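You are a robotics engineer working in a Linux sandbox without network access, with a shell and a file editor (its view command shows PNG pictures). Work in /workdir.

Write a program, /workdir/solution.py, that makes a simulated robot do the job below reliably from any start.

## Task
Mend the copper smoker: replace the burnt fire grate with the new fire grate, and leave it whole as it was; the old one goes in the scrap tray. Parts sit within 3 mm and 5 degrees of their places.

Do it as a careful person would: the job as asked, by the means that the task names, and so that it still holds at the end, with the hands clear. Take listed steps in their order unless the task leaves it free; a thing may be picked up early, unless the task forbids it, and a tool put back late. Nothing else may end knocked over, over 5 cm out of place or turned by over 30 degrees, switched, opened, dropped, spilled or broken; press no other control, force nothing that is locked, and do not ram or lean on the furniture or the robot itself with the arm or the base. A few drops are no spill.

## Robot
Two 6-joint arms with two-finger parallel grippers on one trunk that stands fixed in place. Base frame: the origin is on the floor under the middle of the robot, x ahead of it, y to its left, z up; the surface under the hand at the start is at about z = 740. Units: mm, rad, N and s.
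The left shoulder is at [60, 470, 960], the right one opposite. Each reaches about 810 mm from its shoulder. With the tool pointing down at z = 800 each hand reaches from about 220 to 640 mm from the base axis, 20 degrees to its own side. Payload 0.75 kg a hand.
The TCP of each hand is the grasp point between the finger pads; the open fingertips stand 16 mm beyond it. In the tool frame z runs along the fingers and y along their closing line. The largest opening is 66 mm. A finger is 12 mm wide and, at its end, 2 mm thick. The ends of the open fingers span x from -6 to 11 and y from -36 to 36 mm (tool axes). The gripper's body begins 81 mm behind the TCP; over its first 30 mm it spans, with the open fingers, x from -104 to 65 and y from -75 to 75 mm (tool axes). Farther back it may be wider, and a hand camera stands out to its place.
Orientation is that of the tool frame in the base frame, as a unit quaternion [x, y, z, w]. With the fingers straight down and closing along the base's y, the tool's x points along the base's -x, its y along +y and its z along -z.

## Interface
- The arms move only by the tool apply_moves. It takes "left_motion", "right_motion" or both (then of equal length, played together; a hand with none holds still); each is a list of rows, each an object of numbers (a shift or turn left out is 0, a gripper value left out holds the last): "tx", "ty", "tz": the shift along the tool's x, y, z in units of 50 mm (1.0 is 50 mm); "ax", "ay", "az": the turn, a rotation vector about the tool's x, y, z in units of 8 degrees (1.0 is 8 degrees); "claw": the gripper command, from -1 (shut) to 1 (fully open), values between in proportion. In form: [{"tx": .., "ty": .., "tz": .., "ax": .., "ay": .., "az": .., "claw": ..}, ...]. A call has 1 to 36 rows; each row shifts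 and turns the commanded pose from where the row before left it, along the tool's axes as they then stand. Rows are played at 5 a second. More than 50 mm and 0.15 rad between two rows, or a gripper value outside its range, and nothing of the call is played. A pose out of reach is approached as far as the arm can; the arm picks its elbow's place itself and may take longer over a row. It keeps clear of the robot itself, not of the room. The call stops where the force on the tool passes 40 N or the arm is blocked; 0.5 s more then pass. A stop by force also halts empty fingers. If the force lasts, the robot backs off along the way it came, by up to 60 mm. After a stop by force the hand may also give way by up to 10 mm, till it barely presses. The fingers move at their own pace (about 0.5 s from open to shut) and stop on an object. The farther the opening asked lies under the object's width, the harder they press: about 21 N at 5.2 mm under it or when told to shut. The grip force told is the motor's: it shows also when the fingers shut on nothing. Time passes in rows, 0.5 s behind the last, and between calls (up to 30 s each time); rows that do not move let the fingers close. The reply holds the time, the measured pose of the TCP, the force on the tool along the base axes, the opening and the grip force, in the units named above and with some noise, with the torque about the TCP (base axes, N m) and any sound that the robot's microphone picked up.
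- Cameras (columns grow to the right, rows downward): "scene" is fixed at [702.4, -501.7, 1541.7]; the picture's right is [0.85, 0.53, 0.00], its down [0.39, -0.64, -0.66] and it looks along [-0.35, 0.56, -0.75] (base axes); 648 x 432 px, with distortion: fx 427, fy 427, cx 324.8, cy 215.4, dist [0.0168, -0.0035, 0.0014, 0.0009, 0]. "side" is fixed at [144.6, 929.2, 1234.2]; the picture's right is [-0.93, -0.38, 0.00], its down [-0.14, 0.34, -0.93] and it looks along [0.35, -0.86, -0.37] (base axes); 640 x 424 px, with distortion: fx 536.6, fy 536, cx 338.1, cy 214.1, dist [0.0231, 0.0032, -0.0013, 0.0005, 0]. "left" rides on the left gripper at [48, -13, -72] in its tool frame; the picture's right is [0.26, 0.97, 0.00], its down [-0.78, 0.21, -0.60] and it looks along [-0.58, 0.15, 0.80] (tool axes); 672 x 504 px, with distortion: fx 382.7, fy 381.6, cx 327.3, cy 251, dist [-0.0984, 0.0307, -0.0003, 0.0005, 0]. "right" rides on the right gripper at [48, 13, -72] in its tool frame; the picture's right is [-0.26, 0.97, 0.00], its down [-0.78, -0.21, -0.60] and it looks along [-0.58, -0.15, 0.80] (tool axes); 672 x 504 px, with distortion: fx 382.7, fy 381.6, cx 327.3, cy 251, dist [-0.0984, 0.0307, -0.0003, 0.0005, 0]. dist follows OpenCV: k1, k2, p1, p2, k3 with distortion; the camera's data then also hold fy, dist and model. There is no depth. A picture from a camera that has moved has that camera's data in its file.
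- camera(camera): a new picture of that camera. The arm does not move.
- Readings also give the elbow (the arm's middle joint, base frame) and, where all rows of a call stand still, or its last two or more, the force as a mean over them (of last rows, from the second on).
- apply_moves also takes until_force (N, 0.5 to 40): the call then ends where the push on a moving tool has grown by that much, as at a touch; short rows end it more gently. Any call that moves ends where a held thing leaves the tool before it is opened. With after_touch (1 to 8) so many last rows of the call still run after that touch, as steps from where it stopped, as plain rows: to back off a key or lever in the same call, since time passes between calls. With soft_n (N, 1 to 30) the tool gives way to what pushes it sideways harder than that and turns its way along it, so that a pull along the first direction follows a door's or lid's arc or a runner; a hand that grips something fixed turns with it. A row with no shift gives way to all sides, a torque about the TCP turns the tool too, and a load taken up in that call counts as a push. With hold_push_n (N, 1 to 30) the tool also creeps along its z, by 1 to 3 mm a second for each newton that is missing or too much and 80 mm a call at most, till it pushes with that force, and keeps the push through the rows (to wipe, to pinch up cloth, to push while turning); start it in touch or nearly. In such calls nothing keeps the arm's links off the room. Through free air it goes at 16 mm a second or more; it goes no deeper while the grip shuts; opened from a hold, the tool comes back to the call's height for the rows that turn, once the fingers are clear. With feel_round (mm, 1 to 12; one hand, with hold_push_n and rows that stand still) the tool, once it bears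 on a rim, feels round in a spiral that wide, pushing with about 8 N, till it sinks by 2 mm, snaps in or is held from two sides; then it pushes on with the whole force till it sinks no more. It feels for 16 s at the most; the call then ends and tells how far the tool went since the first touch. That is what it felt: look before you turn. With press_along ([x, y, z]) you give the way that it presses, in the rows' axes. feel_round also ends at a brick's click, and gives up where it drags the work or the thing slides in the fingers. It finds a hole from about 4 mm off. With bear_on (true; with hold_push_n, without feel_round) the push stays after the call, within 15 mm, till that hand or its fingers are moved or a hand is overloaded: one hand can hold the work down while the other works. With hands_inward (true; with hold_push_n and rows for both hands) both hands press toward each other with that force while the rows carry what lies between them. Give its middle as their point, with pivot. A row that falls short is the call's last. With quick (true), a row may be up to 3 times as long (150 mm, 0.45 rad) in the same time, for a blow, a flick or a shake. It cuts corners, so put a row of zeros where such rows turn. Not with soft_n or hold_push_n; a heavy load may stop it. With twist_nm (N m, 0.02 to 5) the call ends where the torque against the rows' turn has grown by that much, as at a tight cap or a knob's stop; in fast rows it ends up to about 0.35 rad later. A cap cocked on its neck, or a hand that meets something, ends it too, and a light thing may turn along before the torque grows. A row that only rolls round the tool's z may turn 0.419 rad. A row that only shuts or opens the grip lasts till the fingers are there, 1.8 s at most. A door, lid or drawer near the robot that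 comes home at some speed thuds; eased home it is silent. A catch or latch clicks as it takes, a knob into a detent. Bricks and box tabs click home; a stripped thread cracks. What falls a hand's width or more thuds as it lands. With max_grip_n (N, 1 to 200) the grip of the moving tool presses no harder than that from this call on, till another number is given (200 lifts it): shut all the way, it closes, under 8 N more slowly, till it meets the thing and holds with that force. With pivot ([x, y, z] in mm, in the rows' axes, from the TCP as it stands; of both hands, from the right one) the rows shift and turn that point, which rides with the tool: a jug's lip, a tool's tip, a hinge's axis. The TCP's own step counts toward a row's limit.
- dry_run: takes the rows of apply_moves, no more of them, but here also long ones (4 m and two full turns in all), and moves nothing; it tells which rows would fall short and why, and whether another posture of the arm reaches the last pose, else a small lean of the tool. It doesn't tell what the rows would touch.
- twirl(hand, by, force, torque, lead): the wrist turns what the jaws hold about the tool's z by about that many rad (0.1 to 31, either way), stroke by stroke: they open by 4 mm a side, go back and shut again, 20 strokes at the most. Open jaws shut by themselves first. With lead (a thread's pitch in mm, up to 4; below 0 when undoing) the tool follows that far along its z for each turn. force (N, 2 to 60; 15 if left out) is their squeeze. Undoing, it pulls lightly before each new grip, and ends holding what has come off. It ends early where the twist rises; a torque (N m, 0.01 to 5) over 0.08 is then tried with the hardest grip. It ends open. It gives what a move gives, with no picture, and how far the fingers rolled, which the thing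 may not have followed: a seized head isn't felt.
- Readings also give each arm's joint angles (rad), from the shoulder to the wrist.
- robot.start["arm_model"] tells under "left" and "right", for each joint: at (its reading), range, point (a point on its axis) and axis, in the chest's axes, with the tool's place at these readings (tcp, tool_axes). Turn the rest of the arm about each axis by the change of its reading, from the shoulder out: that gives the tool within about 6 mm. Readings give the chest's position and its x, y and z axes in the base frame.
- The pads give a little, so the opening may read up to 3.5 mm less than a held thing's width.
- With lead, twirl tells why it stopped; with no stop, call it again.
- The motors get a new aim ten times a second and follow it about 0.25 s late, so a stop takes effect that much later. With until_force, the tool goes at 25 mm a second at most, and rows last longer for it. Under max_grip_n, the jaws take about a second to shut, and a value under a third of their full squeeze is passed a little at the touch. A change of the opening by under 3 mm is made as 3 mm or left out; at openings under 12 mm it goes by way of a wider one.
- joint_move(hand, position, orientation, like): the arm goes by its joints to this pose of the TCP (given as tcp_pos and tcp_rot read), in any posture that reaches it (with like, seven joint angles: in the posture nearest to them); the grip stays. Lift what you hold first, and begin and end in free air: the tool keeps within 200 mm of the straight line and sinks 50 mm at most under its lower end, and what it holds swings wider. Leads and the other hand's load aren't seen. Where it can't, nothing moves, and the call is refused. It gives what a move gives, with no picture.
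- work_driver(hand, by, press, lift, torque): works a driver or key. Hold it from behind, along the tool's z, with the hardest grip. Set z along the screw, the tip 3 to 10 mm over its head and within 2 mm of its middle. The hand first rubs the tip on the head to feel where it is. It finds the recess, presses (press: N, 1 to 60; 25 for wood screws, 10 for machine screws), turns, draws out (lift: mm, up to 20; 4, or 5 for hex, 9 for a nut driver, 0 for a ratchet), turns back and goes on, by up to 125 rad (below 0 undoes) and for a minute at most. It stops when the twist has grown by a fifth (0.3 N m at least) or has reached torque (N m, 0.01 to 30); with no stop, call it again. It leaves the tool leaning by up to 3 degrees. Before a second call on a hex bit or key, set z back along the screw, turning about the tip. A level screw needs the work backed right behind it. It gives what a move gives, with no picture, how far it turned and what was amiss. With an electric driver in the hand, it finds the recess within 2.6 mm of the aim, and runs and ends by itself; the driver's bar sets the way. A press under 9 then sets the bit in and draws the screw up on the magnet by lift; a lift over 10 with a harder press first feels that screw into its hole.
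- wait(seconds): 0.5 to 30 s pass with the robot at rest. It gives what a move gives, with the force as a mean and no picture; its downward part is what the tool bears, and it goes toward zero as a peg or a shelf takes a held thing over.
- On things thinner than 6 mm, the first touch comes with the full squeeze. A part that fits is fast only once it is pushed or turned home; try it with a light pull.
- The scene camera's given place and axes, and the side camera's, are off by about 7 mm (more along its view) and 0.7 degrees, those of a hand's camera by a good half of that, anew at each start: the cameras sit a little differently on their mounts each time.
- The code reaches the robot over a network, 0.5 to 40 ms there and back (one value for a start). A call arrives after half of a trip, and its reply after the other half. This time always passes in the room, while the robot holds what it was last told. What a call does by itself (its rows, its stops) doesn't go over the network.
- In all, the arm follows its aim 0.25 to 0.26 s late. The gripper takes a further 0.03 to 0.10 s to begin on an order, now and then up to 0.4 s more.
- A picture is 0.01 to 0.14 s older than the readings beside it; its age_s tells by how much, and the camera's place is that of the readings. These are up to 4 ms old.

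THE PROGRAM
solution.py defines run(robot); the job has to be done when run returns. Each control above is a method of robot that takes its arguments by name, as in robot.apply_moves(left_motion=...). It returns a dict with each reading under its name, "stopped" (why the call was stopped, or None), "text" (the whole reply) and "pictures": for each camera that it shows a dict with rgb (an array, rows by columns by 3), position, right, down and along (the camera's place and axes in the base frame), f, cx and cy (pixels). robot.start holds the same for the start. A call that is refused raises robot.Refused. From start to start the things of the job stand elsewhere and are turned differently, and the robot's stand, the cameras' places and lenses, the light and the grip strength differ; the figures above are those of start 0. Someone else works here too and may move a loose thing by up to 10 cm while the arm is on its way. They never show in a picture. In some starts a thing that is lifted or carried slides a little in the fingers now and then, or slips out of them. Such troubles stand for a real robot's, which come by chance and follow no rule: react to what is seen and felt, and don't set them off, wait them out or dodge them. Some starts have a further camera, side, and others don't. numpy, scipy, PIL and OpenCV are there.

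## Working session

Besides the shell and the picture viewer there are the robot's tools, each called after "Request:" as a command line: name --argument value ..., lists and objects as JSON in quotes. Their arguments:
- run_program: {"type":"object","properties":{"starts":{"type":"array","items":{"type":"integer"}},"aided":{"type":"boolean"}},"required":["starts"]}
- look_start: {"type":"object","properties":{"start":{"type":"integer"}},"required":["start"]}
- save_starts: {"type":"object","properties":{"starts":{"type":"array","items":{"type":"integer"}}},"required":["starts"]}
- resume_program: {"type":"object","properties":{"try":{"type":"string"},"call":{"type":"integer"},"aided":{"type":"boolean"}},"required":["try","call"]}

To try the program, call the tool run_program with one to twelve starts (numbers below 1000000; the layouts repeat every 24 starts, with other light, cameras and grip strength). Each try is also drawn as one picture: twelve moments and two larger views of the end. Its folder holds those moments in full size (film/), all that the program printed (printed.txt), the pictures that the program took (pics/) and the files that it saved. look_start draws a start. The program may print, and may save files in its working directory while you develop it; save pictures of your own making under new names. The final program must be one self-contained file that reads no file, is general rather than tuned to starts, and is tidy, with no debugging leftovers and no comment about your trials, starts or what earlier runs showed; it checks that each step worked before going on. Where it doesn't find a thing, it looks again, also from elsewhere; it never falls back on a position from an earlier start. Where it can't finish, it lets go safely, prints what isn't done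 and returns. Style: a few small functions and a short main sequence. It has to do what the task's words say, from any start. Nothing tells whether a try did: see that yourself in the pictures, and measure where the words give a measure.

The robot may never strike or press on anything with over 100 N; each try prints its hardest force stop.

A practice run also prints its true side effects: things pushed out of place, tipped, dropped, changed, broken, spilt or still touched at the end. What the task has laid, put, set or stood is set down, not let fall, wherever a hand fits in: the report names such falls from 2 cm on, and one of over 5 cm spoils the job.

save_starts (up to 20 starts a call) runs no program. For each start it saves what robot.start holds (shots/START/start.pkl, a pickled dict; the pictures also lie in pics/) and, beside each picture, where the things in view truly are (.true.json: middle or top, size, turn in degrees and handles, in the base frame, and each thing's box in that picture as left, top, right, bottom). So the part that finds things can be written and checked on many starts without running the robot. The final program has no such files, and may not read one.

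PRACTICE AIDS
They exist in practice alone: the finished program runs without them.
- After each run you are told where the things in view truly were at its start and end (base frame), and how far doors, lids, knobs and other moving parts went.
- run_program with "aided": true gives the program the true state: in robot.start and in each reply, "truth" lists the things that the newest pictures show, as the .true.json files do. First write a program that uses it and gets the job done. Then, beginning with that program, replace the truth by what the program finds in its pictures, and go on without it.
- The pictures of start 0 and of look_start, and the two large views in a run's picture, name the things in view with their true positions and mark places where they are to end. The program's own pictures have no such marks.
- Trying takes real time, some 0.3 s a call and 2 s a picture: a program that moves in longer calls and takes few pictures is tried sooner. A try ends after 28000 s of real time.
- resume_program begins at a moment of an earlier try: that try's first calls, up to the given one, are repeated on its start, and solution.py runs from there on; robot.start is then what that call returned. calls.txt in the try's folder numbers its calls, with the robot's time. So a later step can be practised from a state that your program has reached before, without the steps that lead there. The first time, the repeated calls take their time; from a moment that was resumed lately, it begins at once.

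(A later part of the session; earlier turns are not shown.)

```bash
cd /workdir; cat dev/h_job.py
```

```text
from g_plan import *
from copy import copy
from functools import partial
from dv import say  #dbg
import dv  #dbg


# ---------------------------------------------------------------- finding things again

FAINT, LIKELY, SURE, CERTAIN = 0.25, 0.3, 0.42, 0.55
VIEWPOINTS = [(20, 0, 75), (120, 0, 150), (60, 90, 130), (60, -90, 130)]
SIDE_VIEWS = [(20, -115), (60, 120), (100, 105), (-30, -110), (100, -80)]


def resting(bench, thing):
    """Its pose if it stands upright on what is under it."""
    return frame([*thing.place[:2], bench.ground(thing)[1]])


def recognise(bench, thing, view, reach=0):
    """Updates where the thing stands, along with what it stands in. Says whether the picture shows it."""
    stack = bench.stack() if thing in bench.stack() else [thing]
    lead = thing if thing in bench.layers or thing.perch else stack[0]
    pose, share = lead.search_near([view], resting(bench, lead), 6, bench.near(lead))
    say('rec', lead, pose, share, views=[view], others=bench.near(lead))  #dbg
    if share < SURE + 0.1 and reach:
        far = lead.search([view], resting(bench, lead), (reach, reach), bench.near(lead))
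        pose, share = far if far[1] > share + 0.05 else (pose, share)
        say('WIDE', lead, *far, views=[view], others=bench.near(lead))  #dbg
    if share < SURE:
        return False
    shift = (pose[:3, 3] - lead.place) * [1, 1, 0]
    for part in stack:
        part.pose = pose if part is lead else shifted(part.pose, shift * (np.linalg.norm(shift) > 2.5))
    for part in [t for t in stack if t in (bench.body, thing) and t is not lead]:
        pose, share = part.search_near([view], resting(bench, part), 4, bench.near(part))
        say(' +', part, pose, share, views=[view], others=bench.near(part))  #dbg
        if share > FAINT:
            part.pose = pose
        elif part is thing:
            return False
    return True


def rest(bench, arm):
    if level(arm.pose[:3, 3], arm.home[:3, 3]) > 20:
        travel(bench, arm, arm.home)


def call_on(bench, arm):
    """Takes the other arm out of this one's way."""
    for other in bench.arms:
        if other is not arm:
            rest(bench, other)
    bench.busy = arm


def viewpoint(arm, point, back, aside, up):
    heading = arm.bearing(point)
    return frame(point + turn(UP * heading) @ [-back, aside, up], hand_axes(heading))


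def check_tray(bench, arm, view):
    """Says whether the tray is where it was. In doubt it looks from farther off, and follows the tray if that has been moved."""
    votes = [redness(view, bench.old)]
    say(f'tray {tray_share(votes[0], bench.tray):.2f} of {tray_share(abs(votes[0]), bench.tray):.2f}', bench.old)  #dbg
    if tray_share(votes[0], bench.tray) > 0.5 * tray_share(np.abs(votes[0]), bench.tray) + 0.01:
        return True
    for offset in VIEWPOINTS[1:]:
        travel(bench, arm, freed(bench, arm, viewpoint(arm, bench.tray[:3, 3] + UP * 140, *offset)), rest=2)
        votes.append(redness(arm.look(), bench.old))
    tray, share = find_tray(pooled(votes))
    say(f'TRAY {tray_share(pooled(votes), bench.tray):.2f}', bench.old, tray, share, bench.tray)  #dbg
    if share < max(tray_share(pooled(votes), bench.tray) + 0.1, 0.3):
        return True
    bench.tray = tray
    return False


def locate(bench, arm, thing):
    """Looks at the thing with the empty hand, from further places if need be, till it is seen where it was expected."""
    offsets = list(VIEWPOINTS)
    for count in range(7):
        expected = resting(bench, thing)[:3, 3]
        travel(bench, arm, freed(bench, arm, viewpoint(arm, expected + UP * thing.height, *offsets[0])), claw=1, rest=2)
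        view = arm.look()
        if not recognise(bench, thing, view, 200 if count else 120):
            offsets.append(offsets.pop(0))
        elif level(thing.place, expected) < 20:
            if bench.ground(thing)[0] == "tray":
                check_tray(bench, arm, view)
            thing.site = bench.site_of(thing)
            return
    thing.site = "lost"
    raise Trouble(f"the {thing.name} is not where it was")


def hunt(bench, thing, views):
    """Finds a thing that has gone astray: in or on the smoker, standing on the table, or fallen over."""
    last, others = np.r_[thing.place[:2], TABLE], [t for t in bench.things if t is not thing and t.site != "lost"]
    thing.pose, thing.perch = bench.body.pose, 0
    finds = [thing.search(views, shifted(thing.pose, UP * height), (20, 20), others) for height in (thing.seat, *thing.gates)]
    thing.pose = frame(0)
    for (place, reach), fallen in product(((last, (200, 200)), (MIDDLE, (280, 680))), range(1 + bool(thing.tilts))):
        if best(finds)[1] < CERTAIN:
            finds.append(thing.search_fallen(views, place, reach, others) if fallen else thing.search(views, frame(place), reach, others))
    pose, share = best(finds)
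    for f in finds: say('hunt', thing, *f)  #dbg
    thing.pose = pose if share > SURE else frame(last)
    if share <= SURE:
        raise Impasse(f"the {thing.name} is nowhere to be seen")
    if pose[2, 2] > 0.5:
        thing.site, thing.perch = None, (pose[2, 3] - TABLE) * (pose[2, 3] > TABLE + thing.seat + 6)
    else:
        thing.site = "tray" if thing is bench.old and bench.in_tray(thing.middle) else "lying"
        if thing.tail is thing.grip:
            thing.pose = min(pose, pose @ thing.flip, key=lambda either: level(either[:3, 3], last))


def take_stock(bench):
    """Looks over the whole table again and finds whatever is not where it was."""
    views, rise = [], RISES[bench.searches % len(RISES)]
    bench.searches += 1
    for arm in bench.arms:
        call_on(bench, arm)
        rest(bench, arm)
        for place in SURVEY:
            arm.go(shifted(arm.around(*place), UP * rise), step=30, claw=1, rest=2)
            views.append(arm.look())
    dv.dump((views, bench), f'stock{bench.searches}.pkl')  #dbg
    bench.bellows, bench.bare = find_bellows(views, bench.body.place), np.maximum(bench.bare, bare_table(views))
    for thing in bench.things:
        if thing.site in ("table", "lying") and thing.fit(views, thing.pose, [3, 3, 3, 0.01, 0.01], bench.near(thing))[1] < SURE:
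            thing.site = "lost"
    for thing in bench.things:
        if thing.site == "lost":
            hunt(bench, thing, views)
            say(f'FOUND {thing.site}', thing, arm=arm)  #dbg


def check_hold(bench, arm):
    """Sees how the load lies in the fingers now. Returns the picture."""
    view, thing = arm.look(), arm.load
    pose, share = thing.search_in_hand(view, view.tool @ arm.hold, bench.near(thing))
    say('hold', thing, pose, share, view.tool @ arm.hold, arm, [view], bench.near(thing))  #dbg
    if share > LIKELY:
        arm.hold = np.linalg.inv(view.tool) @ pose
        thing.pose = arm.pose @ arm.hold
    return view


def sight(bench, arm, view, pose):
    """How many points of the smoker's rim the loaded hand would see from this pose."""
    view, load, body = copy(view), copy(arm.load), bench.body
    view.pose, load.pose = pose @ arm.build.mount(), pose @ arm.hold
    points = body.edges(body.pose, view.eye, [load if t is arm.load else t for t in bench.near(body)])[0]
    return sample(view.free, view.pixels(carry(body.pose, points))).sum() if len(points) else 0


def look_past_load(bench, arm, view, heading):
    """Finds the smoker with the loaded hand, from where the load hides least of it."""
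    above = hand_for(arm.hold, bench.body.place, heading, TABLE + arm.load.gates[0] + MARGIN + 5)
    poses = [freed(bench, arm, shifted(above, turn(UP * heading) @ [-back, aside * arm.sign, 0])) for back, aside in SIDE_VIEWS]
    for pose in sorted(poses, key=lambda pose: -sight(bench, arm, view, pose))[:4]:
        travel(bench, arm, pose, step=18, rest=2)
        if recognise(bench, bench.body, check_hold(bench, arm), 120):
            return
    raise Trouble("the smoker is not to be seen")


# ---------------------------------------------------------------- taking and putting

def heading_for(bench, arm, thing, place, hold, lift=LOW):
    heading = bench.heading(arm, thing, place, hold, lift)
    if heading is None:
        raise Trouble(f"the {arm.side} hand cannot hold the {thing.name} at {place.round()}")
    return heading


def draw_out(bench, arm, start):
    """Goes straight up from this pose till the fingers and their load are clear."""
    up = HOVER
    if arm.load:
        foot = (start @ arm.hold)[:3, 3]
        up = TABLE - foot[2] + (arm.load.gates[0] + MARGIN if level(foot, bench.body.place) < 60 else LOW)
    for height, step in ((min(up, 16), 3), (up, 7)):
        if start[2, 3] + height > arm.pose[2, 3] + 6:
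            arm.go(shifted(start, UP * height), step=step, free=False)


def unlatch(arm, start):
    """Eases the top off its catch, gently at first, since the smoker is light. Says whether it came off."""
    pulls = [partial(arm.bear, start, force) for force in [0.5, 1, 1.5, 2, 2.5, 3, -1] * 2]
    tugs = [partial(arm.go, shifted(start, UP * up), step=100, free=False, quick=True) for up in (20, 30, 30, 45)]
    back = partial(arm.go, shifted(start, -UP), step=4, free=False)
    for attempt in pulls + [move for tug in tugs for move in (tug, back)]:
        if "pop" not in arm.heard:
            attempt()
            say(f'pull', arm.load, arm.pose, arm.width, start, arm)  #dbg
    return "pop" in arm.heard


def close_on(arm, thing, grip, *way):
    """Goes through these poses with open fingers and grips the thing."""
    arm.grip(grip.opening)
    arm.go(*way, step=6)
    arm.settle(way[-1], PAD)
    arm.hold, arm.heard, thing.site = np.linalg.inv(arm.pose) @ thing.pose, "", None
    arm.grip(0, max_grip_n=grip.squeeze)
    say('grip', thing, arm.pose @ arm.hold, arm.width, thing.pose, arm)  #dbg
    if abs(arm.width - grip.width) > 3 or arm.width < 0.3 * grip.width:
        raise Trouble(f"the fingers missed the {thing.name}")
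    arm.load, arm.pinch, thing.perch = thing, grip, 0


def take(bench, arm, thing, lean):
    """Grips the thing and lifts it clear. Returns the picture of it in the hand."""
    planned, hold = thing.place, grasp(arm, thing.grip, lean)
    locate(bench, arm, thing)
    if level(thing.place, planned) > 20:
        raise Trouble(f"the {thing.name} has been moved")
    heading = heading_for(bench, arm, thing, thing.place, hold)
    travel(bench, arm, shifted(hand_for(hold, thing.place, heading), UP * HOVER), step=15, rest=2)
    if not recognise(bench, thing, arm.look()):
        raise Trouble(f"the {thing.name} is no longer under the hand")
    pose = hand_for(hold, thing.place, heading)
    thing.pose = thing.pose @ frame(0, turn(UP * heading))
    close_on(arm, thing, thing.grip, shifted(pose, UP * 20), pose)
    start = arm.pose
    if thing is bench.layers[-1] and bench.latched:
        if not unlatch(arm, start):
            let_go(arm)
            raise Impasse(f"the {thing.name} does not come off")
        bench.latched = False
    draw_out(bench, arm, start)
    return check_hold(bench, arm)


def lower(arm, place, heading, height, slack=4, free=False):
    """Lets the load down to this height; a long way begins with a short trial. Says whether it sank freely."""
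    now = arm.load.place[2]
    for stop, step in [(now - 10, 2.5), (height, 7)] if now - height > 25 else [(height, 2.5)]:
        arm.go(hand_for(arm.hold, place, heading, stop), step=step, free=free)
        say('low', arm.load, arm.load.pose, arm.width, frame([*place[:2], stop]), arm)  #dbg
        if arm.load.place[2] > stop + slack:
            return False
    return True


def press_home(arm, place, heading):
    """Pushes the load straight down, harder and harder, till it snaps in. Says whether it did."""
    for force in np.arange(1, 24, 1.5):
        if "snap" in arm.heard or "click" in arm.heard:
            return True
        if arm.force[2] > 32:
            break
        arm.bear(hand_for(arm.hold, place, heading, arm.load.place[2]), -force)
        say(f'press{force}', arm.load, arm.load.pose, arm.width, frame(place), arm)  #dbg
    return False


def let_go(arm, away=UP):
    arm.load = None
    arm.go(arm.pose, free=False)
    arm.grip(arm.pinch.opening)
    arm.go(shifted(arm.pose, away * HOVER), step=7, free=False)


def set_down(bench, arm, place):
    thing = arm.load
    heading = heading_for(bench, arm, thing, place, arm.hold)
    above = hand_for(arm.hold, place, heading, place[2] + LOW)
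    travel(bench, arm, above, step=18, rest=2)
    if bench.ground(thing)[0] == "tray":
        if not check_tray(bench, arm, arm.look()):
            raise Trouble("the tray has been moved")
        travel(bench, arm, above, step=18, rest=2)
    for _ in range(3):
        check_hold(bench, arm)
        if lower(arm, place, heading, place[2] + 8, free=True) and lower(arm, place, heading, place[2]):
            return let_go(arm)
        arm.go(shifted(arm.pose, UP * 12), step=4, free=False)
    raise Trouble(f"the {thing.name} does not come down")


def park(bench, arm):
    """Sets the load down on the handiest spot that the hand can reach with it."""
    for place in bench.spots(arm.load, [arm]):
        if bench.heading(arm, arm.load, place, arm.hold) is not None:
            return set_down(bench, arm, place)
    raise Impasse(f"there is no place for the {arm.load.name}")


def lift_fallen(bench, thing, grip, arm, hand, hold):
    """Comes down to a lying thing, looking at it on the way, grips it and lifts it."""
    say(f'RAISE {arm.side} {hand[:3, 3].round()} {hand[:3, 2].round(2)} {grip is thing.grip}', thing)  #dbg
    call_on(bench, arm)
    arm.grip(grip.opening)
    thing.pose, seen = hand @ hold, False
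    for move, up in ((partial(travel, bench, arm), STAND_OFF), (arm.go, 0)):
        move(shifted(thing.pose @ np.linalg.inv(hold) @ frame(-UP * HOVER), UP * up), step=12, rest=2)
        view = arm.look()
        pose, share = thing.search_lying([view], thing.pose, bench.near(thing))
        say('lying', thing, pose, share, views=[view], others=bench.near(thing))  #dbg
        if share > LIKELY:
            thing.pose, seen = pose, True
    if not seen:
        thing.site = "lost"
        raise Trouble(f"the {thing.name} no longer lies under the hand")
    close_on(arm, thing, grip, thing.pose @ np.linalg.inv(hold))
    arm.go(shifted(arm.pose, UP * LOW), step=6, free=False)


def stand_up(bench, thing):
    """Stands a fallen thing on the table again. If its head is out of reach, it is only laid another way round."""
    way = next(raisings(bench, thing, thing.pose), None)
    if way:
        lift_fallen(bench, thing, thing.grip, *way)
        park(bench, bench.busy)
        locate(bench, bench.busy, thing)
        say(f'TRUTH {thing.site}', thing, arm=bench.busy)  #dbg
    else:
        (arm, *way), laid = turning(bench, thing)
        lift_fallen(bench, thing, thing.tail, arm, *way)
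        travel(bench, arm, shifted(laid, UP * LOW), step=15)
        arm.go(shifted(laid, UP * 10), shifted(laid, UP * 2), step=4, free=False)
        thing.site = "lying"
        let_go(arm, -laid[:3, 2])
        arm.go(shifted(arm.pose, UP * STAND_OFF))
        say(f'TRUTH {thing.site}', thing, arm=bench.busy)  #dbg


def line_up(bench, arm, heading, height):
    """Centres the load over the smoker at this height, by a picture that shows both."""
    if arm.load.place[2] < height - 2:
        arm.go(shifted(arm.pose, UP * (height + 2 - arm.load.place[2])), step=3, free=False)
    recognise(bench, bench.body, check_hold(bench, arm) if height > TABLE + min(arm.load.gates) else arm.look())
    above = hand_for(arm.hold, bench.aim, heading, height - 2)
    arm.go(above, step=2, free=False)
    arm.settle(above, arm.hold[:3, 3])


def sink(bench, arm, heading, above, below, aside):
    """Lowers the load from one height to the other, again and again till it ends centred. Says whether it got down."""
    for count in range(5):
        line_up(bench, arm, heading, above)
        if not lower(arm, bench.aim, heading, below, 3.2):
            bench.misses += 1
        elif count >= 2 or level(arm.load.place, bench.aim) < aside:
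            return True
    return False


def thread(bench, arm, heading):
    """Lowers the load into the smoker, aimed anew above each narrow place. Says whether it went home."""
    thing, arm.heard = arm.load, ""
    stages = [(gate + 7, gate - 5, 2.5) for gate in TABLE + np.array(thing.gates)]
    if thing is not bench.layers[-1]:
        stages.append((TABLE + thing.seat + 7, TABLE + thing.seat + 1, 1.3))
    for above, below, aside in stages:
        if not (lower(arm, bench.aim, heading, min(above, arm.load.place[2]), free=True) and sink(bench, arm, heading, above, below, aside)):
            return False
    return thing is not bench.layers[-1] or press_home(arm, bench.aim, heading)


def insert(bench, arm, view):
    thing, body, bench.misses = arm.load, bench.body, 0
    for _ in range(4):
        heading = heading_for(bench, arm, thing, body.place + UP * thing.seat, arm.hold)
        look_past_load(bench, arm, view, heading)
        travel(bench, arm, hand_for(arm.hold, body.place, heading, TABLE + thing.gates[0] + MARGIN), step=12, rest=2)
        view = check_hold(bench, arm)
        if thread(bench, arm, heading):
            let_go(arm)
            thing.tries += 1
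            bench.latched = thing is bench.layers[-1] and "pop" not in arm.heard
            return
        draw_out(bench, arm, arm.pose)
    raise Trouble(f"the {thing.name} does not go in")


def carry_on(bench, thing, target):
    """Carries the thing to its target, or to a spot on the way there, and checks how it stands."""
    arm, lean, place = bench.plan(thing, target)
    say(f'PLAN {arm.side} {np.degrees(lean):.0f} {place.round()}', thing)  #dbg
    call_on(bench, arm)
    view = take(bench, arm, thing, lean)
    if bench.in_smoker(place):
        insert(bench, arm, view)
    else:
        set_down(bench, arm, place)
    locate(bench, arm, thing)
    say(f'TRUTH {thing.site}', thing, arm=arm)  #dbg


def recover(bench, stuck):
    """After a mishap: frees the hand, sets down what it holds and finds what has gone astray."""
    arm = bench.busy
    if not arm.load:
        arm.grip(min(arm.width + 12, 66))
    if arm.load or room_for(bench, arm, arm.pose) < 5:
        draw_out(bench, arm, arm.pose)
    arm.anchor()
    if arm.load:
        check_hold(bench, arm)
        park(bench, arm)
    if stuck or any(thing.site == "lost" for thing in bench.things):
        take_stock(bench)
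    for thing in bench.things:
        if thing.site is None:
            thing.pose = resting(bench, thing)
            arm = bench.busy if level(bench.busy.chain.shoulder, thing.place) < 680 else bench.nearest(thing.place)[0]
            call_on(bench, arm)
            locate(bench, arm, thing)
            say(f'FOUND {thing.site}', thing, arm=arm)  #dbg


def mend(bench):
    """Does step after step till the smoker is whole again or too much has gone wrong."""
    patience, mishap = 100, None
    while patience > 0:
        try:
            if mishap:
                recover(bench, isinstance(mishap, Impasse))
            mishap, step = None, bench.next_step()
            if step is None:
                return
            dv.step(bench)  #dbg
            stand_up(bench, step[0]) if step[1] == "upright" else carry_on(bench, *step)
        except (Trouble, bench.busy.robot.Refused) as trouble:
            print(f"Mishap: {trouble}")
            say(f'MISHAP {trouble}', bench.body)  #dbg
            mishap = trouble
        patience -= 20 if isinstance(mishap, Impasse) else 3 if mishap else 1
```

```bash
cd /workdir; cat dev/g_plan.py
```

```text
from itertools import compress, islice, product, takewhile
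from f_table import *


# ---------------------------------------------------------------- planning

MIDDLE = np.array([460, 50, TABLE])
AIMS = [0, 0, 1, 3, 5, 0, 2, 4, 6]
MARGIN = 15
HOVER, STAND_OFF = 34, 90
BELLOWS = grid([72, 103], [-28, 0, 28], [134])
TRAY_RIM = np.vstack([grid(np.linspace(-93, 93, 10), [-63, 63], [31]), grid([-93, 93], np.linspace(-42, 42, 5), [31])])
STAND = (130, 0, -120)
LOW, HIGH = 45, 165
TURNS = np.radians([0, 12, -12, 25, -25, 50, -50, 75, -75, 100, -100, 125, -125, 150, -150])
LEANS = np.radians([0, 6, 12, 18, 24, 30, 36, -12, 42, 48, -24, 54, 60, -36])

# Ways to carry a thing, the easiest first: how high the arm must be able to lift it where it takes it
# and where it puts it, how many of the leans it may use at the smoker and elsewhere, and in how many moves.
Ease = namedtuple("Ease", "lifts smoker_leans leans moves")
EASES = [Ease((HIGH, HIGH), 4, 4, 2), Ease((LOW, HIGH), 4, 14, 2), Ease((LOW, LOW), 4, 14, 3), Ease((LOW, LOW), 8, 14, 3)]


def hand_hull(arm, opening=66):
    """Points on the gripper's body, its camera and the roots of its fingers, in the tool's axes."""
    fingers = np.array([(15, 15, -14), (-10, 3, -10), (-18, 5, -34), (25, 45, -52), (-26, 45, -52)]) + [0, opening / 2, 0]
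    camera = [54, -13 * arm.sign, -80] + 24 * unit(grid([0, 1], [-1, 0, 1], [0, 1]))
    return np.vstack([grid(np.linspace(-104, 65, 6), np.linspace(-75, 75, 6), [-81]), camera, fingers, fingers * [1, -1, 1]])


def grasp(arm, grip, lean):
    """A thing's pose in the tool's axes when it is taken with this grip and lean."""
    tool = frame(UP * grip.height, hand_axes(0, lean)) @ frame(-PAD - [0, grip.aside * arm.sign, 0])
    return np.linalg.inv(tool)


def hand_for(hold, place, heading, height=None):
    """The tool's pose that has a thing, held so, upright at this place or at this height over it."""
    return frame([*place[:2], place[2] if height is None else height], turn(UP * heading)) @ np.linalg.inv(hold)


class Bench:
    """What is known of the table and of what stands on it."""

    def __init__(self, arms, views, landmarks):
        self.arms, self.things = arms, make_things()
        self.body, self.old, self.new, *self.layers = self.things
        self.bare, (self.tray, red) = bare_table(views), find_tray(pooled([redness(view) for view in views]))
        top, anywhere = self.layers[-1], frame(MIDDLE)
        self.new.pose, new_share = self.new.search(views[::2], anywhere, (260, 400))
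        top.pose, top_share = top.search(views[::2], shifted(anywhere, UP * top.seat), (260, 400))
        for thing in (self.body, self.old, *self.layers):
            thing.pose, thing.site = frame([*top.place[:2], TABLE + thing.seat]), "smoker"
        self.new.site, self.latched, self.busy, self.misses, self.searches = "table", True, arms[0], 0, 0
        marks = landmarks[landmarks[:, 2] > TABLE + 15]
        marks = marks[(np.linalg.norm(marks[:, None] - marks, axis=2) < 30).sum(1) > 3]
        self.marks = marks[(level(marks, top.place) > 135) & (level(marks, self.new.place) > 55) & (level(marks, self.tray[:3, 3]) > 125)]
        self.bellows = find_bellows(views, self.body.place)
        self.complete = min(new_share, top_share, red) > 0.5

    @property
    def aim(self):
        """Where a load is steered: to the smoker's middle, or round about it once the load has sat on an edge."""
        way = AIMS[self.misses % len(AIMS)]
        return self.body.place + turn(UP * way * np.pi / 3) @ [1.6 * bool(way), 0, 0]

    def near(self, thing):
        """The other things that may hide it."""
        return [t for t in self.things if t is not thing and level(t.place, thing.place) < 280]

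    def nearest(self, place):
        """The arms, the one nearer to this place first."""
        return sorted(self.arms, key=lambda arm: level(arm.chain.shoulder, place))

    def stack(self):
        loads = [arm.load for arm in self.arms]
        return [t for t in self.things if self.in_smoker(t.place) and t.site not in ("lost", "lying") and t not in loads]

    def ground(self, thing):
        """What the thing is in or over, and the height at which it rests there."""
        if self.in_smoker(thing.place):
            return "smoker", TABLE + (thing.perch or thing.seat)
        return ("tray", TABLE + 4) if self.in_tray(thing.place) else ("table", TABLE)

    def site_of(self, thing):
        """Says where a thing stands properly: in the smoker, in the tray or on the table; else it is askew."""
        site, floor = self.ground(thing)
        centred = site != "smoker" or level(thing.place, self.body.place) < 1.9 + 0.4 * max(thing.tries, 1)
        if site == "smoker" and (thing.perch or thing is self.layers[-1] and not self.latched):
            return "askew"
        return site if centred and abs(thing.place[2] - floor) < 5.5 and thing.pose[2, 2] > np.cos(0.06) else "askew"

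    def next_step(self):
        """The thing to be moved next and its target; None when the job is done."""
        for thing in self.things:
            if thing.site == "lying":
                return thing, "upright"
        wanted = [self.new, *self.layers] if self.old.site == "tray" else []
        good = list(takewhile(lambda thing: thing.site == "smoker", wanted))
        if wanted and good == wanted:
            return None
        due = wanted[len(good)] if wanted else self.old
        wrong = [thing for thing in self.stack()[1:] if thing not in good]
        if wrong and wrong != [due]:
            return wrong[-1], "table"
        return due, "smoker" if wanted else "tray"

    def posts(self, but=None):
        """All obstacles as upright cylinders (x, y, radius, top), except a carried thing."""
        shift = self.body.place - self.bellows[:3, 3]
        posts = [(*p[:2], 23 + min(0.7 * np.linalg.norm(shift), 50), p[2]) for p in carry(self.bellows, BELLOWS) + shift]
        posts += [(*p[:2], 17, p[2]) for p in carry(self.tray, TRAY_RIM)]
        for thing in self.things:
            if thing is not but:
                slack = 0 if thing.pose[2, 2] > 0.99 else thing.radius
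                posts += [(*p[:2], r, p[2] + slack) for r, p in zip(thing.outline[:, 0], carry(thing.pose, thing.outline[:, 1:] * UP))]
        return np.vstack([posts, np.c_[self.marks[:, :2], np.full(len(self.marks), 12), self.marks[:, 2] + 15]])

    def in_smoker(self, place):
        return level(place, self.body.place) < 30

    def in_tray(self, place):
        return (np.abs(carry(np.linalg.inv(self.tray), place)[:2]) < [75, 45]).all()

    def heading(self, arm, thing, place, hold, lift=LOW):
        """A heading with which the arm can grip the thing at this place and lift its foot that high; None if there is none.

        On the smoker, the top is held along the bellows if it can be, so that a pull does not tip the smoker."""
        posts = self.posts(thing)
        posts = posts[level(posts, place) > 30]
        lift = thing.gates[0] + MARGIN if self.in_smoker(place) else lift
        turns = list(TURNS if arm.load else TURNS[:7])
        if thing is self.layers[-1] and self.in_smoker(place):
            turns.insert(0, (heading_of(self.bellows) - arm.bearing(place)) % np.pi - np.pi / 2)
        for heading in arm.bearing(place) + np.array(turns):
            pose = hand_for(hold, place, heading)
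            hull = carry(pose, hand_hull(arm))
            if min(clearance(arm, hull, posts), hull[:, 2].min() - TABLE) > 10 and all(
                    arm.reaches(shifted(pose, UP * up)) for up in (-10, TABLE + lift - place[2])):
                return heading
        return None

    def lean(self, arm, thing, places, ease):
        """The least lean that serves the arm where it takes the thing and where it puts it; None if there is none."""
        for lean in LEANS[:ease.smoker_leans if any(map(self.in_smoker, places)) else ease.leans]:
            if all(self.heading(arm, thing, place, grasp(arm, thing.grip, lean), lift) is not None for place, lift in zip(places, ease.lifts)):
                return lean
        return None

    def spots(self, thing, arms):
        """Bare places where the thing can stand, the handiest for these arms first."""
        cells, posts = CELLS[::4, ::4].reshape(-1, 2), self.posts(thing)
        room = np.minimum(self.bare[::4, ::4].ravel(), (level(cells[:, None], posts) - posts[:, 2]).min(1)) - thing.radius
        elbow_room = np.minimum(room, level(cells, self.body.place) - 105 - thing.radius)
        away = np.array([level(cells, arm.chain.shoulder) for arm in arms])
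        cost = 0.3 * level(cells, thing.place) + 1.6 * np.maximum(away, 440).max(0) - np.interp(elbow_room, [-50, 55, 110], [0, 315, 400])
        fit = (room > 15) & (away.min(0) > 250) & (away.max(0) < 720)
        return peaks(np.insert(cells[fit], 2, TABLE, axis=1), -cost[fit], 20, 40)

    def goals(self, thing, target):
        if target == "smoker":
            return [self.body.place + UP * thing.seat]
        return [carry(self.tray, [along, 0, 0]) for along in (0, -25, 25)] if target == "tray" else []

    def first_move(self, thing, source, goals, ease, moves):
        """The arm, lean and place for the first of so many moves to a goal, or to any spot if there is no goal; else None."""
        for arm in [arm for arm in self.nearest(source) if self.lean(arm, thing, [source], ease) is not None]:
            if moves == 1:
                places = goals or self.spots(thing, [arm])
            elif moves == 2:
                places = self.spots(thing, [arm, self.nearest(goals[0])[0]])
            else:
                places = self.spots(thing, [arm])[:3]
            for place in places:
                lean = self.lean(arm, thing, [source, place], ease)
                if lean is not None and (moves == 1 or self.first_move(thing, place, goals, ease, moves - 1)):
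                    return arm, lean, place
        return None

    def plan(self, thing, target):
        """Which arm carries the thing next, with what lean, and where to: the target, or a spot on the way."""
        goals = self.goals(thing, target)
        for ease in EASES:
            if goals and all(self.lean(arm, thing, [goal], ease) is None for arm, goal in product(self.arms, goals)):
                continue
            for moves in range(ease.moves if goals else 1):
                move = self.first_move(thing, thing.place, goals, ease, moves + 1)
                if move:
                    return move
        raise Impasse(f"no arm can carry the {thing.name} to the {target}")


def pinches(bench, arm, thing, pose, by_tail):
    """Ways to take a thing that lies so, each as its merit, the hand's pose and the hold, without regard to reach."""
    grip, end = (thing.tail, thing.flip) if by_tail else (thing.grip, frame(0))
    hull, tips = hand_hull(arm, grip.opening), grid([-1, 9], np.array([-0.5, 0.5]) * (grip.opening + 5), [16])
    posts, head = bench.posts(thing), pose @ frame(0, turn(UP * np.arctan2(-pose[2, 1], -pose[2, 0]))) @ end
    tilt = np.degrees(np.arccos(head[2, 2]))
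    for way, slant, spin in product((-1, 1), range(0, 65, 8), range(-36, 37, 9)):
        if grip.aside and tilt - slant > 50:
            continue
        spun = head @ frame(0, turn(UP * np.radians(spin + 90 - 90 * way)))
        hand = spun @ np.linalg.inv(grasp(arm, grip, way * np.radians(tilt - slant)))
        shallow = max(TABLE + 1.5 - carry(hand, tips)[:, 2].min(), 0) / -hand[2, 2]
        hand = shifted(hand, -hand[:3, 2] * shallow)
        body, whole = (np.vstack([carry(hand, points - UP * back) for back in (0, HOVER / 2, HOVER)]) for points in (hull, np.vstack([hull, tips])))
        room = min(clearance(arm, whole, posts), body[:, 2].min() - TABLE, thing.distance(carry(np.linalg.inv(pose), body)).min() + 2)
        stands = by_tail or carry(np.linalg.inv(spun) @ hand, hull)[:, 2].min() > 12
        if room > 2 and shallow < 5.5 and stands:
            yield 3 * min(room, 12) - abs(slant - 32) / 2 - abs(spin) / 2 - 2 * shallow + 5 * way, hand, np.linalg.inv(hand) @ spun @ end


def can_lift(arm, hand):
    """Whether the arm can come down to this pose along the fingers, and go up from it."""
    back = -HOVER * hand[:3, 2]
    return all(arm.reaches(shifted(hand, shift)) for shift in (0, back, back + UP * STAND_OFF, UP * STAND_OFF))


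def raisings(bench, thing, pose, by_tail=False):
    """Each arm, hand's pose and hold with which a thing that lies so can be lifted, the best first."""
    ways = [(merit, arm, hand, hold) for arm in bench.arms if level(arm.chain.shoulder, pose[:3, 3]) < 850
            for merit, hand, hold in pinches(bench, arm, thing, pose, by_tail)]
    return (way[1:] for way in sorted(ways, key=lambda way: -way[0]) if can_lift(*way[1:3]))


def turning(bench, thing):
    """How to lift a lying thing by its tail, and the hand's pose that then lays it down with its head easy to get at."""
    for arm, hand, hold in islice(raisings(bench, thing, thing.pose, True), 0, 30, 10):
        for place, angle in product(bench.spots(thing, [arm])[:5], TURNS):
            laid = frame(place * [1, 1, 0], turn(UP * angle)) @ shifted(hand, -thing.middle * [1, 1, 0])
            if can_lift(arm, laid) and clearance(arm, carry(laid, hand_hull(arm)), bench.posts(thing)) > MARGIN and any(
                    raisings(bench, thing, laid @ hold)):
                return (arm, hand, hold), laid
    raise Impasse(f"no hand can get at the fallen {thing.name}")


def clearance(arm, points, posts):
    """How far these points keep from the posts and from the robot's own stand."""
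    stand = (points - arm.chain.shoulder - STAND)[:, ::2].max(1)
    return min(np.maximum(level(points[:, None], posts) - posts[:, 2], points[:, 2:] - posts[:, 3]).min(), stand.min())


def room_at(bench, arm, poses):
    """The least clearance of the hand and its load at these poses."""
    if arm.load:
        angle = np.arange(12) * np.pi / 6
        ring = np.c_[np.cos(angle), np.sin(angle), 0 * angle] * arm.load.radius
        ends = carry(arm.hold, np.vstack([ring, ring + UP * arm.load.height]))
    else:
        ends = grid([4], [-36, -12, 12, 36], [16])
    points, posts = np.vstack([hand_hull(arm), ends]), bench.posts(arm.load)
    return min(min(clearance(arm, p, posts), p[:, 2].min() - TABLE) for p in (carry(pose, points) for pose in poses))


def room_for(bench, arm, a, b=None):
    """The same at one pose, or on the straight line to another."""
    return room_at(bench, arm, [a] if b is None else [between(a, b, s) for s in np.linspace(0, 1, int(np.linalg.norm(gap(a, b)[:3]) / 15) + 3)])


def drawn_in(arm, pose):
    """The pose, drawn toward the shoulder as far as is needed to reach it."""
    inward = unit((arm.chain.shoulder - pose[:3, 3]) * [1, 1, 0])
    return next((p for p in (shifted(pose, inward * d) for d in (*range(0, 300, 15), -30, -60)) if arm.reaches(p)), None)


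def freed(bench, arm, pose):
    """The nearest pose, higher or closer, that is in reach and clear of everything."""
    for up in range(0, 300, 15):
        near = drawn_in(arm, shifted(pose, UP * up))
        if near is not None and room_for(bench, arm, near) > MARGIN:
            return near
    raise Trouble(f"the {arm.side} hand has no room near {pose[:3, 3].round()}")


def direct_ways(bench, arm, goal, first, last):
    """Poses that lead straight to the goal, or up, over and down to it, the lowest way first."""
    start = arm.pose
    if level(start[:3, 3], goal[:3, 3]) < 130 and room_for(bench, arm, start, goal) > max(min(first, last), 3):
        yield [goal]
    for height in np.arange(max(start[2, 3], goal[2, 3]), 1160, 15):
        up, over = (drawn_in(arm, shifted(pose, UP * (height - pose[2, 3]))) for pose in (start, goal))
        if up is not None and over is not None and all(room_for(bench, arm, a, b) > need for a, b, need in
                                                       ((up, over, MARGIN), (start, up, first), (over, goal, last))):
            yield [up, over, goal]


def detour(bench, arm, goal, need):
    """Joint angles along some free way to the goal, found by growing random ways from both ends; None if there is none."""
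    def sweep(a, b):
        return [a + (b - a) * share for share in eased(np.abs(b - a)[:3].sum() / 0.04, np.abs(b - a).sum() / 0.1)]

    def free(a, b):
        return room_at(bench, arm, [arm.build.tool(q) for q in sweep(a, b)]) > need

    def shortest(stops):
        last = next(k for k in range(len(stops) - 1, 0, -1) if k == 1 or free(stops[0], stops[k]))
        return sweep(stops[0], stops[last]) + (shortest(stops[last:]) if stops[last + 1:] else [])

    if not arm.reaches(goal):
        return None
    trees, random = [[[arm.q]], [[arm.posture(goal)]]], np.random.default_rng(0)
    for count in range(600):
        stray = random.normal([0, 0, 0.7, 0, 0, 0], [1, 1, 1, 0.001, 0.001, 0.002]) * (20 + count % 5 * 25)
        pose = nudged(between(arm.pose, goal, np.clip(random.uniform(-0.3, 1.3), 0, 1)), stray)
        via = arm.posture(pose)
        if via is not None and pose[0, 3] > 240 and room_for(bench, arm, pose) > MARGIN:
            ways = [min(tree, key=lambda way: np.abs(way[-1] - via).sum()) + [via] for tree in trees]
            joined = [free(*way[-2:]) for way in ways]
            if all(joined):
                return shortest(ways[0] + ways[1][-2::-1])
            for tree, way in compress(zip(trees, ways), joined):
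                tree.append(way)
    return None


def travel(bench, arm, goal, step=25, **options):
    """Goes to the goal by a way that keeps clear of everything."""
    first, last = (min(MARGIN, room_for(bench, arm, pose) - 1) for pose in (arm.pose, goal))
    lines = (arm.line(poses, step) for poses in direct_ways(bench, arm, goal, first, last))
    path = next(filter(None, lines), None) or detour(bench, arm, goal, min(first, last, 10) - 1)
    if path is None:
        raise Trouble(f"the {arm.side} arm has no way to {goal[:3, 3].round()}")
    arm.follow(path, **options)
```

```bash
cd /workdir; cat dev/e_part.py dev/f_table.py dev/i_main.py
```

```text
from collections import namedtuple
from itertools import product
from d_arm import *


# ---------------------------------------------------------------- round parts

PAD = np.array([4.0, 0.0, 8.0])
Grip = namedtuple("Grip", "height aside opening width squeeze")


class Thing:
    """Something round about its own z, which starts at its foot.

    `outline` runs round its wall as (radius, height); `rings` are the circles that show as edges.
    With `copper`, the picture is redder outside a ring, or inside if its radius is negative.
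    `seat` is its foot's height over the smoker's; on the way there it meets something at each of its `gates`.
    Fallen over, it comes to rest with one of its `tilts`, in degrees. `grip` takes it by its head, `tail` by its other end.
    `site` says how it was last seen to stand, and `perch` at what height if it is caught on something in the smoker."""

    def __init__(self, name, outline, rings, seat=0, gates=(), grip=None, tail=None, tilts=(), copper=False):
        self.name, self.outline, self.rings = name, np.array(outline, float), np.array(rings, float)
        self.seat, self.gates, self.grip, self.tail, self.tilts, self.copper = seat, gates, grip, tail, tilts, copper
        self.radius, self.height = self.outline.max(0)
        self.flip = tipped(0, [np.pi, 0, 0], self.height / 2)
        self.pose, self.site, self.perch, self.tries = None, None, 0, 0

    @property
    def place(self):
        return self.pose[:3, 3]

    @property
    def middle(self):
        return carry(self.pose, UP * self.height / 2)

    def hides(self, points, eye):
        """Which of these points its wall hides from the eye; all in its own axes."""
        (r0, z0), (r1, z1) = self.outline[:-1].T, self.outline[1:].T
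        z1 = np.where(z1 == z0, z0 - 0.05, z1)
        slope, ray = (r1 - r0) / (z1 - z0), eye - points
        wall, rise = r0 + slope * (points[:, 2:] - z0), slope * ray[:, 2:]
        a = (ray[:, :2] ** 2).sum(1, keepdims=True) - rise ** 2
        b = (ray[:, :2] * points[:, :2]).sum(1, keepdims=True) - rise * wall
        spare = b * b - a * ((points[:, :2] ** 2).sum(1, keepdims=True) - wall ** 2)
        t = (np.array([-1, 1])[:, None, None] * np.sqrt(np.abs(spare)) - b) / (a + 1e-12)
        along = (points[:, 2:] + t * ray[:, 2:] - z0) / (z1 - z0)
        far = t * np.linalg.norm(ray, axis=1, keepdims=True) > 1.0
        return ((spare > 0) & far & (t < 1) & (along >= 0) & (along <= 1)).any((0, 2))

    def distance(self, points):
        """How far these points, in its own axes, lie outside it."""
        here, a, b = np.c_[level(points, [0, 0]), points[:, 2]][:, None], self.outline[:-1], self.outline[1:]
        along = np.clip(((here - a) * (b - a)).sum(2) / ((b - a) ** 2).sum(1), 0, 1)
        walls = (here[..., 1] > a[:, 1]) & (here[..., 1] < b[:, 1]) & (here[..., 0] < a[:, 0] + (b - a)[:, 0] * along)
        return np.linalg.norm(a + (b - a) * along[..., None] - here, axis=2).min(1) * np.where(walls.any(1), -1, 1)

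    def edges(self, pose, eye, others=(), pitch=3.0):
        """Points and tangents, in its own axes, of the rings and side lines that the eye sees when it has this pose."""
        own = carry(np.linalg.inv(pose), eye)
        points, tangents, clear = [], [], []
        for r, z in self.rings:
            if abs(own[2] - z) < 0.3 * np.hypot(*own[:2]) and r < self.rings[self.rings[:, 1] == z, 0].max():
                continue
            angle = np.linspace(0, 2 * np.pi, int((abs(r) * 3 + 50) / pitch), endpoint=False)
            out = np.c_[np.cos(angle), np.sin(angle), 0 * angle]
            points.append(out * r + UP * z), tangents.append(np.cross(UP, out)), clear.append(0 * out)
        for (r0, z0), (r1, z1) in zip(self.outline, self.outline[1:]):
            cosine = (r0 + (own[2] - z0) * (r1 - r0) / max(z1 - z0, 1e-6)) / np.hypot(*own[:2])
            if z1 - z0 > 8 and abs(cosine) < 1 and not self.copper:
                for angle in np.arctan2(own[1], own[0]) + np.arccos(cosine) * np.array([-1, 1]):
                    out = np.array([np.cos(angle), np.sin(angle), 0])
                    line = np.linspace(out * r0 + UP * z0, out * r1 + UP * z1, int((z1 - z0) / pitch / 1.5) + 3)[1:-1]
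                    points.append(line), tangents.append(0 * line + unit(out * (r1 - r0) + UP * (z1 - z0))), clear.append(0 * line + out * 0.3)
        points, tangents = np.vstack(points), np.vstack(tangents)
        hidden = self.hides(points + np.vstack(clear), own)
        for other in others:
            riding = level(other.place, self.place) < 30
            into = np.linalg.inv(shifted(other.pose, (pose[:3, 3] - self.place) * [1, 1, 0] * riding))
            hidden |= other.hides(carry(into @ pose, points), carry(into, eye))
        return points[~hidden], tangents[~hidden]

    def fit(self, views, start, spread, others=(), pivot=0):
        """The pose near `start` that matches the pictures best, and the share of its edges that they show."""
        def pose_of(state):
            return start @ tipped(state[:3], np.r_[state[3:], 0], pivot)

        state, share = fit_edges(views, lambda v, s: (*self.edges(pose_of(s), v.eye, others), pose_of), np.zeros(5), spread, (4, 3, 2), self.copper)
        return pose_of(state), share

    def likeness(self, views, pose, shifts, step, others=()):
        """How well the pictures show it at each of these shifts from the pose, which lie `step` apart."""
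        shown, seen = np.zeros(len(shifts)), np.zeros(len(shifts))
        tiles = np.unique(np.round(shifts / 70), axis=0, return_inverse=True)[1].ravel()
        probes = carry(pose, self.rings[:, 1:] * UP) + grid([-40, 0, 40], [-40, 0, 40], [0])[:, None]
        for view, tile in product(views, range(tiles.max() + 1)):
            k = tiles == tile
            middle = shifts[k].mean(0)
            if sample(view.free, view.pixels(probes + middle)).any():
                points, tangents = self.edges(shifted(pose, middle), view.eye, others, 3 + step)
                if len(points):
                    points = carry(pose, points)
                    scale = view.focal[0] / np.linalg.norm(points + middle - view.eye, axis=1).mean()
                    blur = 1.5 ** np.clip(np.round(np.log(0.45 * step * scale) / np.log(1.5)), 0, 4)
                    evidence, free = view.evidence(points + shifts[k, None], tangents @ pose[:3, :3].T, blur, self.copper)
                    shown[k] += evidence.sum(1)
                    seen[k] += free.sum(1)
        return shown / (seen + 0.25 * seen.max() + 1)

    def search_near(self, views, pose, reach, others=()):
        """Looks for it within a few millimetres of this pose. Returns the best pose and its share."""
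        near = grid(np.arange(-reach, reach + 0.1), np.arange(-reach, reach + 0.1), [0] if self.copper else [-2.5, 0, 2.5])
        starts = [np.zeros(3), *peaks(near, self.likeness(views, pose, near, 1, others), 1.5, 3)]
        spread = [2, 2, 0.2 if self.copper else 1, 0.003, 0.003]
        found = best(self.fit(views, shifted(pose, start), spread, others) for start in starts)
        ray = unit(carry(found[0], UP * self.height) - views[-1].eye)
        return best([found] + [self.fit(views, shifted(found[0], ray * d), spread, others) for d in (-2, 2) if not self.copper])

    def search(self, views, pose, reach, others=()):
        """The same, within a wide `reach` (x, y) of this pose, wherever nothing else stands."""
        shifts = grid(np.arange(-reach[0], reach[0] + 1, 4), np.arange(-reach[1], reach[1] + 1, 4), [0])
        for other in others:
            if level(other.place, self.place) > 30:
                shifts = shifts[level(shifts + pose[:3, 3], other.place) > 45]
        starts = peaks(shifts, self.likeness(views, pose, shifts, 4, others), 12, 5)
        return best(self.search_near(views, shifted(pose, start), 6, others) for start in starts)

    def likeliest(self, views, poses, shifts, step, others=()):
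        """The one of these poses, shifted by one of these shifts, that the pictures show best."""
        scores = np.array([self.likeness(views, pose, shifts, step, others) for pose in poses])
        pose, shift = np.unravel_index(scores.argmax(), scores.shape)
        return shifted(poses[pose], shifts[shift])

    def search_in_hand(self, view, pose, others=()):
        """Its pose between the fingers, where it may have slid or swung from this one, and the share of its edges shown."""
        shifts = grid(np.arange(-9, 9.1, 1.5), [0], np.arange(-12, 6.1, 1.5)) @ pose[:3, :3].T
        swung = [pose @ tipped(0, [0, swing, 0], self.grip.height) for swing in np.arange(-0.16, 0.161, 0.02)]
        likeliest = self.likeliest([view], swung, shifts, 1.5, others)
        stayed, slid = (self.fit([view], start, [1.5, 1, 1.5, 0.015, 0.015], others, self.grip.height) for start in (pose, likeliest))
        return slid if slid[1] > stayed[1] + 0.03 else stayed

    def lying(self, place, tilt, heading):
        """Its pose when it lies on the table with its middle over this place and its head that way."""
        axes = turn(UP * heading) @ turn([0, tilt, 0])
        depth = (self.outline @ [np.sin(tilt), -np.cos(tilt)]).max()
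        return frame([*(place[:2] - axes[:2, 2] * self.height / 2), TABLE + depth], axes)

    def search_lying(self, views, pose, others=()):
        """Looks for it close to this lying pose, from which it may have rolled a little."""
        for step in (3.5, 1.2):
            around = np.arange(-3, 4) * step
            turned = [pose @ tipped(0, pose[2, :3] * angle, self.height / 2) for angle in around / 50]
            pose = self.likeliest(views, turned, grid(around, around, [0]), step, others)
        return best(self.fit(views, shifted(pose, pose[:3, 1] * aside), [1, 2, 2, 0.03, 0.015], others, self.height / 2) for aside in range(-6, 7, 2))

    def search_fallen(self, views, place, reach, others=()):
        """Looks for it lying in any way within a wide `reach` (x, y) of this place."""
        shifts = grid(np.arange(-reach[0], reach[0] + 1, 8), np.arange(-reach[1], reach[1] + 1, 8), [0])
        for other in others:
            shifts = shifts[level(shifts + place, other.middle) > 45]
        poses = [self.lying(place, *np.radians(angles)) for angles in product(self.tilts, range(0, 360, 15))]
        scores = np.array([self.likeness(views[::2], pose, shifts, 8) for pose in poses])
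        starts = peaks(np.c_[shifts[:, :2], np.arange(len(shifts))], scores.max(0), 15, 8)
        return best(self.search_lying(views, shifted(poses[scores[:, k].argmax()], shifts[k]), others) for k in np.int32(starts)[:, 2])


def peaks(shifts, scores, apart, count):
    """The best few shifts that lie well apart."""
    shifts, found = shifts[np.argsort(-scores)], []
    while len(shifts) and len(found) < count:
        found.append(shifts[0])
        shifts = shifts[level(shifts, shifts[0]) > apart]
    return found


def best(fits):
    return max(fits, key=lambda fit: fit[1])


def tipped(shift, tilt, pivot):
    """A shift, and a tilt about the point of z at this height."""
    return frame(shift + UP * pivot - turn(tilt) @ UP * pivot, turn(tilt))


def make_things():
    """The smoker's body, the burnt grate, the new one, and what stands on a grate from the inside out."""
    rim, roll = Grip(106, 36.5, 20, 2, 15), Grip(123, 0, 66, 53, 10)
    grate = ([(39.1, 17.5), (39.1, 19.5), (2.9, 19.5), (2.9, 120), (6.8, 124), (6.8, 135.6), (3.9, 140), (0, 140)],
             [(39.1, 19.5), (6.8, 124), (6.8, 135.6), (3.9, 140)],
             4, (120, 102.5), Grip(130, 0, 32, 12.5, 200), Grip(80, 0, 32, 5, 200), [105.5, 90])
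    return [
        Thing("smoker's body", [(51, 0), (51, 4), (42.2, 4), (42.2, 93), (51, 93), (51, 95.7), (42.2, 95.7), (42.2, 103), (45.9, 103),
                                (45.9, 107.5), (42.2, 107.5), (42.2, 120), (40.3, 120), (40.3, 4), (0, 4)],
              [(40.3, 120), (-45.9, 107.5)], copper=True),
        Thing("burnt grate", *grate),
        Thing("new grate", *grate),
        Thing("liner", [(37.8, 0), (37.8, 108), (36.85, 112), (35.25, 112), (35.25, 0)],
              [(37.8, 0), (36.85, 112), (35.25, 112), (35.25, 0)], 24, (144, 120), rim, rim, [90]),
        Thing("fuel cartridge", [(27.8, 0), (27.8, 130), (9.7, 130), (9.7, 0)],
              [(27.8, 0)] + [(r, 130) for r in (27.8, 25.4, 23.7, 13.5, 11.8, 9.7)], 24, (144,), roll, roll, [90]),
        Thing("spark screen", [(31.9, 0), (31.9, 12), (6.9, 12), (6.9, 25.6), (5, 28), (0, 28)],
              [(31.9, 0), (31.9, 12), (6.9, 12), (6.9, 25.6), (5, 28)], 144, (154,), Grip(23, 0, 32, 12.5, 200)),
        Thing("funnel top", [(45.3, 0), (45.3, 50), (12.5, 89.6), (12.5, 114), (10.3, 114), (10.3, 89.6)],
              [(45.3, 0), (45.3, 50), (12.5, 89.6), (12.5, 114), (10.3, 114)],
              108, (172, 120), Grip(102, 0, 46, 23.8, 200), Grip(107, 44.5, 20, 1.5, 15), [117, 90])]
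from e_part import *


# ---------------------------------------------------------------- the table

CELL = 4
CELLS = np.stack(np.meshgrid(np.arange(100, 860, CELL), np.arange(-700, 800, CELL), indexing="ij"), -1)


def from_above(view, height):
    """The picture laid on the level plane at this height, and which of its cells it shows."""
    points = np.concatenate([CELLS, np.full(CELLS.shape[:2] + (1,), height)], -1)
    pixels, rays = view.pixels(points), unit(points - view.eye)
    seen = (sample(view.free, pixels) > 0.99) & (rays @ view.pose[:3, 2] > 0.6) & (rays[..., 2] < -0.45)
    return sample(cv2.GaussianBlur(view.rgb, (0, 0), 1.5), pixels), seen


def bare_table(views):
    """For each cell, how far it is to the nearest one that is not bare table."""
    votes, count = np.zeros(CELLS.shape[:2]), np.zeros(CELLS.shape[:2])
    for view in views:
        colour, seen = from_above(view, TABLE)
        shade = np.log(cv2.medianBlur(colour, 5) + 5.0)
        usual = shade[seen & (shade[..., 1] >= np.median(shade[seen][:, 1]))]
        shade -= np.median(usual, axis=0)
        votes += seen & (np.ptp(shade, axis=2) < 0.1) & (np.abs(shade[..., 1]) < 0.3)
        count += seen
    return cv2.distanceTransform(np.uint8(votes > 0.3 * count), cv2.DIST_L2, 5) * CELL


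def redness(view, cover=None):
    """For each cell: 1 where the picture shows the tray's red, -1 where it shows something else than that or the cover."""
    colour, seen = from_above(view, TABLE + 25)
    if cover:
        into, points = np.linalg.inv(cover.pose), np.insert(CELLS[seen], 2, TABLE + 25, axis=1)
        seen[seen] = ~cover.hides(carry(into, points + 30 * unit(points - view.eye)), carry(into, view.eye))
    fingers = np.median(view.rgb[view.free < 0.5], axis=0)
    red, green, blue = np.moveaxis(colour / (fingers + 0.1), -1, 0)
    return np.float32(seen * np.where((red > 1.28 * green) & (green - blue < 0.2 * (red - green)), 1, -1))


def pooled(votes):
    return np.sum(votes, axis=0) / np.maximum(np.abs(votes).sum(0), 1)


def tray_share(votes, tray):
    """How red the cells are that a tray with this pose covers."""
    return votes[(np.abs((CELLS - tray[:2, 3]) @ tray[:2, :2]) < [95, 65]).all(-1)].mean()


def find_tray(votes):
    """The pose of the middle of the tray's floor, and how red the cells are that it covers."""
    square = np.stack(np.meshgrid(*[np.arange(-30, 31) * CELL] * 2, indexing="ij"), -1)
    best = (-np.inf,)
    for angle in np.radians(np.arange(0, 180, 5)):
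        inside = np.float32((np.abs(square @ turn(UP * angle)[:2, :2]) < [95, 65]).all(-1))
        score = cv2.GaussianBlur(cv2.filter2D(votes, -1, inside / inside.sum()), (0, 0), 1)
        best = max(best, (score.max(), angle, *CELLS.reshape(-1, 2)[score.argmax()]))
    return frame([*best[2:], TABLE + 4], turn(UP * best[1])), best[0]


def find_bellows(views, foot):
    """The pose at the smoker's foot whose x points to the bellows, from the upper edges of their two boards."""
    edges = np.vstack([grid([x], np.linspace(-40, 40, 12), [z]) for x, z in ((56, 135), (62, 135), (112, 131), (118, 131))])
    spins = turn(UP * np.radians(np.arange(0, 360, 2))[:, None])
    points = foot + edges @ spins.transpose(0, 2, 1)
    return frame(foot, spins[sum(view.evidence(points, spins[:, None, :, 1], 2.25)[0].sum(1) for view in views).argmax()])
from h_job import *


# ---------------------------------------------------------------- the job

def look_over(robot):
    """Surveys the table, from other heights too if need be. Returns the bench, or None if something is missing."""
    arms = [Arm(robot, side) for side in ("left", "right")]
    for rise in RISES:
        try:
            bench = Bench(arms, *survey(arms, rise))
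            if bench.complete:
                return bench
        except (Trouble, robot.Refused, ValueError, IndexError) as trouble:
            print(f"Mishap in the survey: {trouble}")
            for arm in arms:
                arm.anchor()
        print('INCOMPLETE')  #dbg
    return None


def clear_hands(bench):
    """Sets down what a hand still holds and takes both hands out of the way."""
    for arm in bench.arms * 2:
        try:
            if arm.load:
                lower(arm, arm.load.place.copy(), heading_of(arm.load.pose), bench.ground(arm.load)[1])
                let_go(arm)
            rest(bench, arm)
        except (Trouble, arm.robot.Refused) as trouble:
            print(f"Mishap: {trouble}")


def report(bench):
    places = [(bench.old, "tray")] + [(thing, "smoker") for thing in (bench.new, *bench.layers)]
    undone = [f"the {thing.name} is not in place in the {site}" for thing, site in places if thing.site != site]
    print("Not done: " + "; ".join(undone) + "." if undone else "Done: the smoker is whole, with its new grate, and the burnt one is in the tray.")


def run(robot):
    bench = look_over(robot)
    if bench is None:
        print("Not done: the smoker, the new grate and the scrap tray were not all found; nothing was moved.")
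        return
    mend(bench)
    clear_hands(bench)
    report(bench)
```

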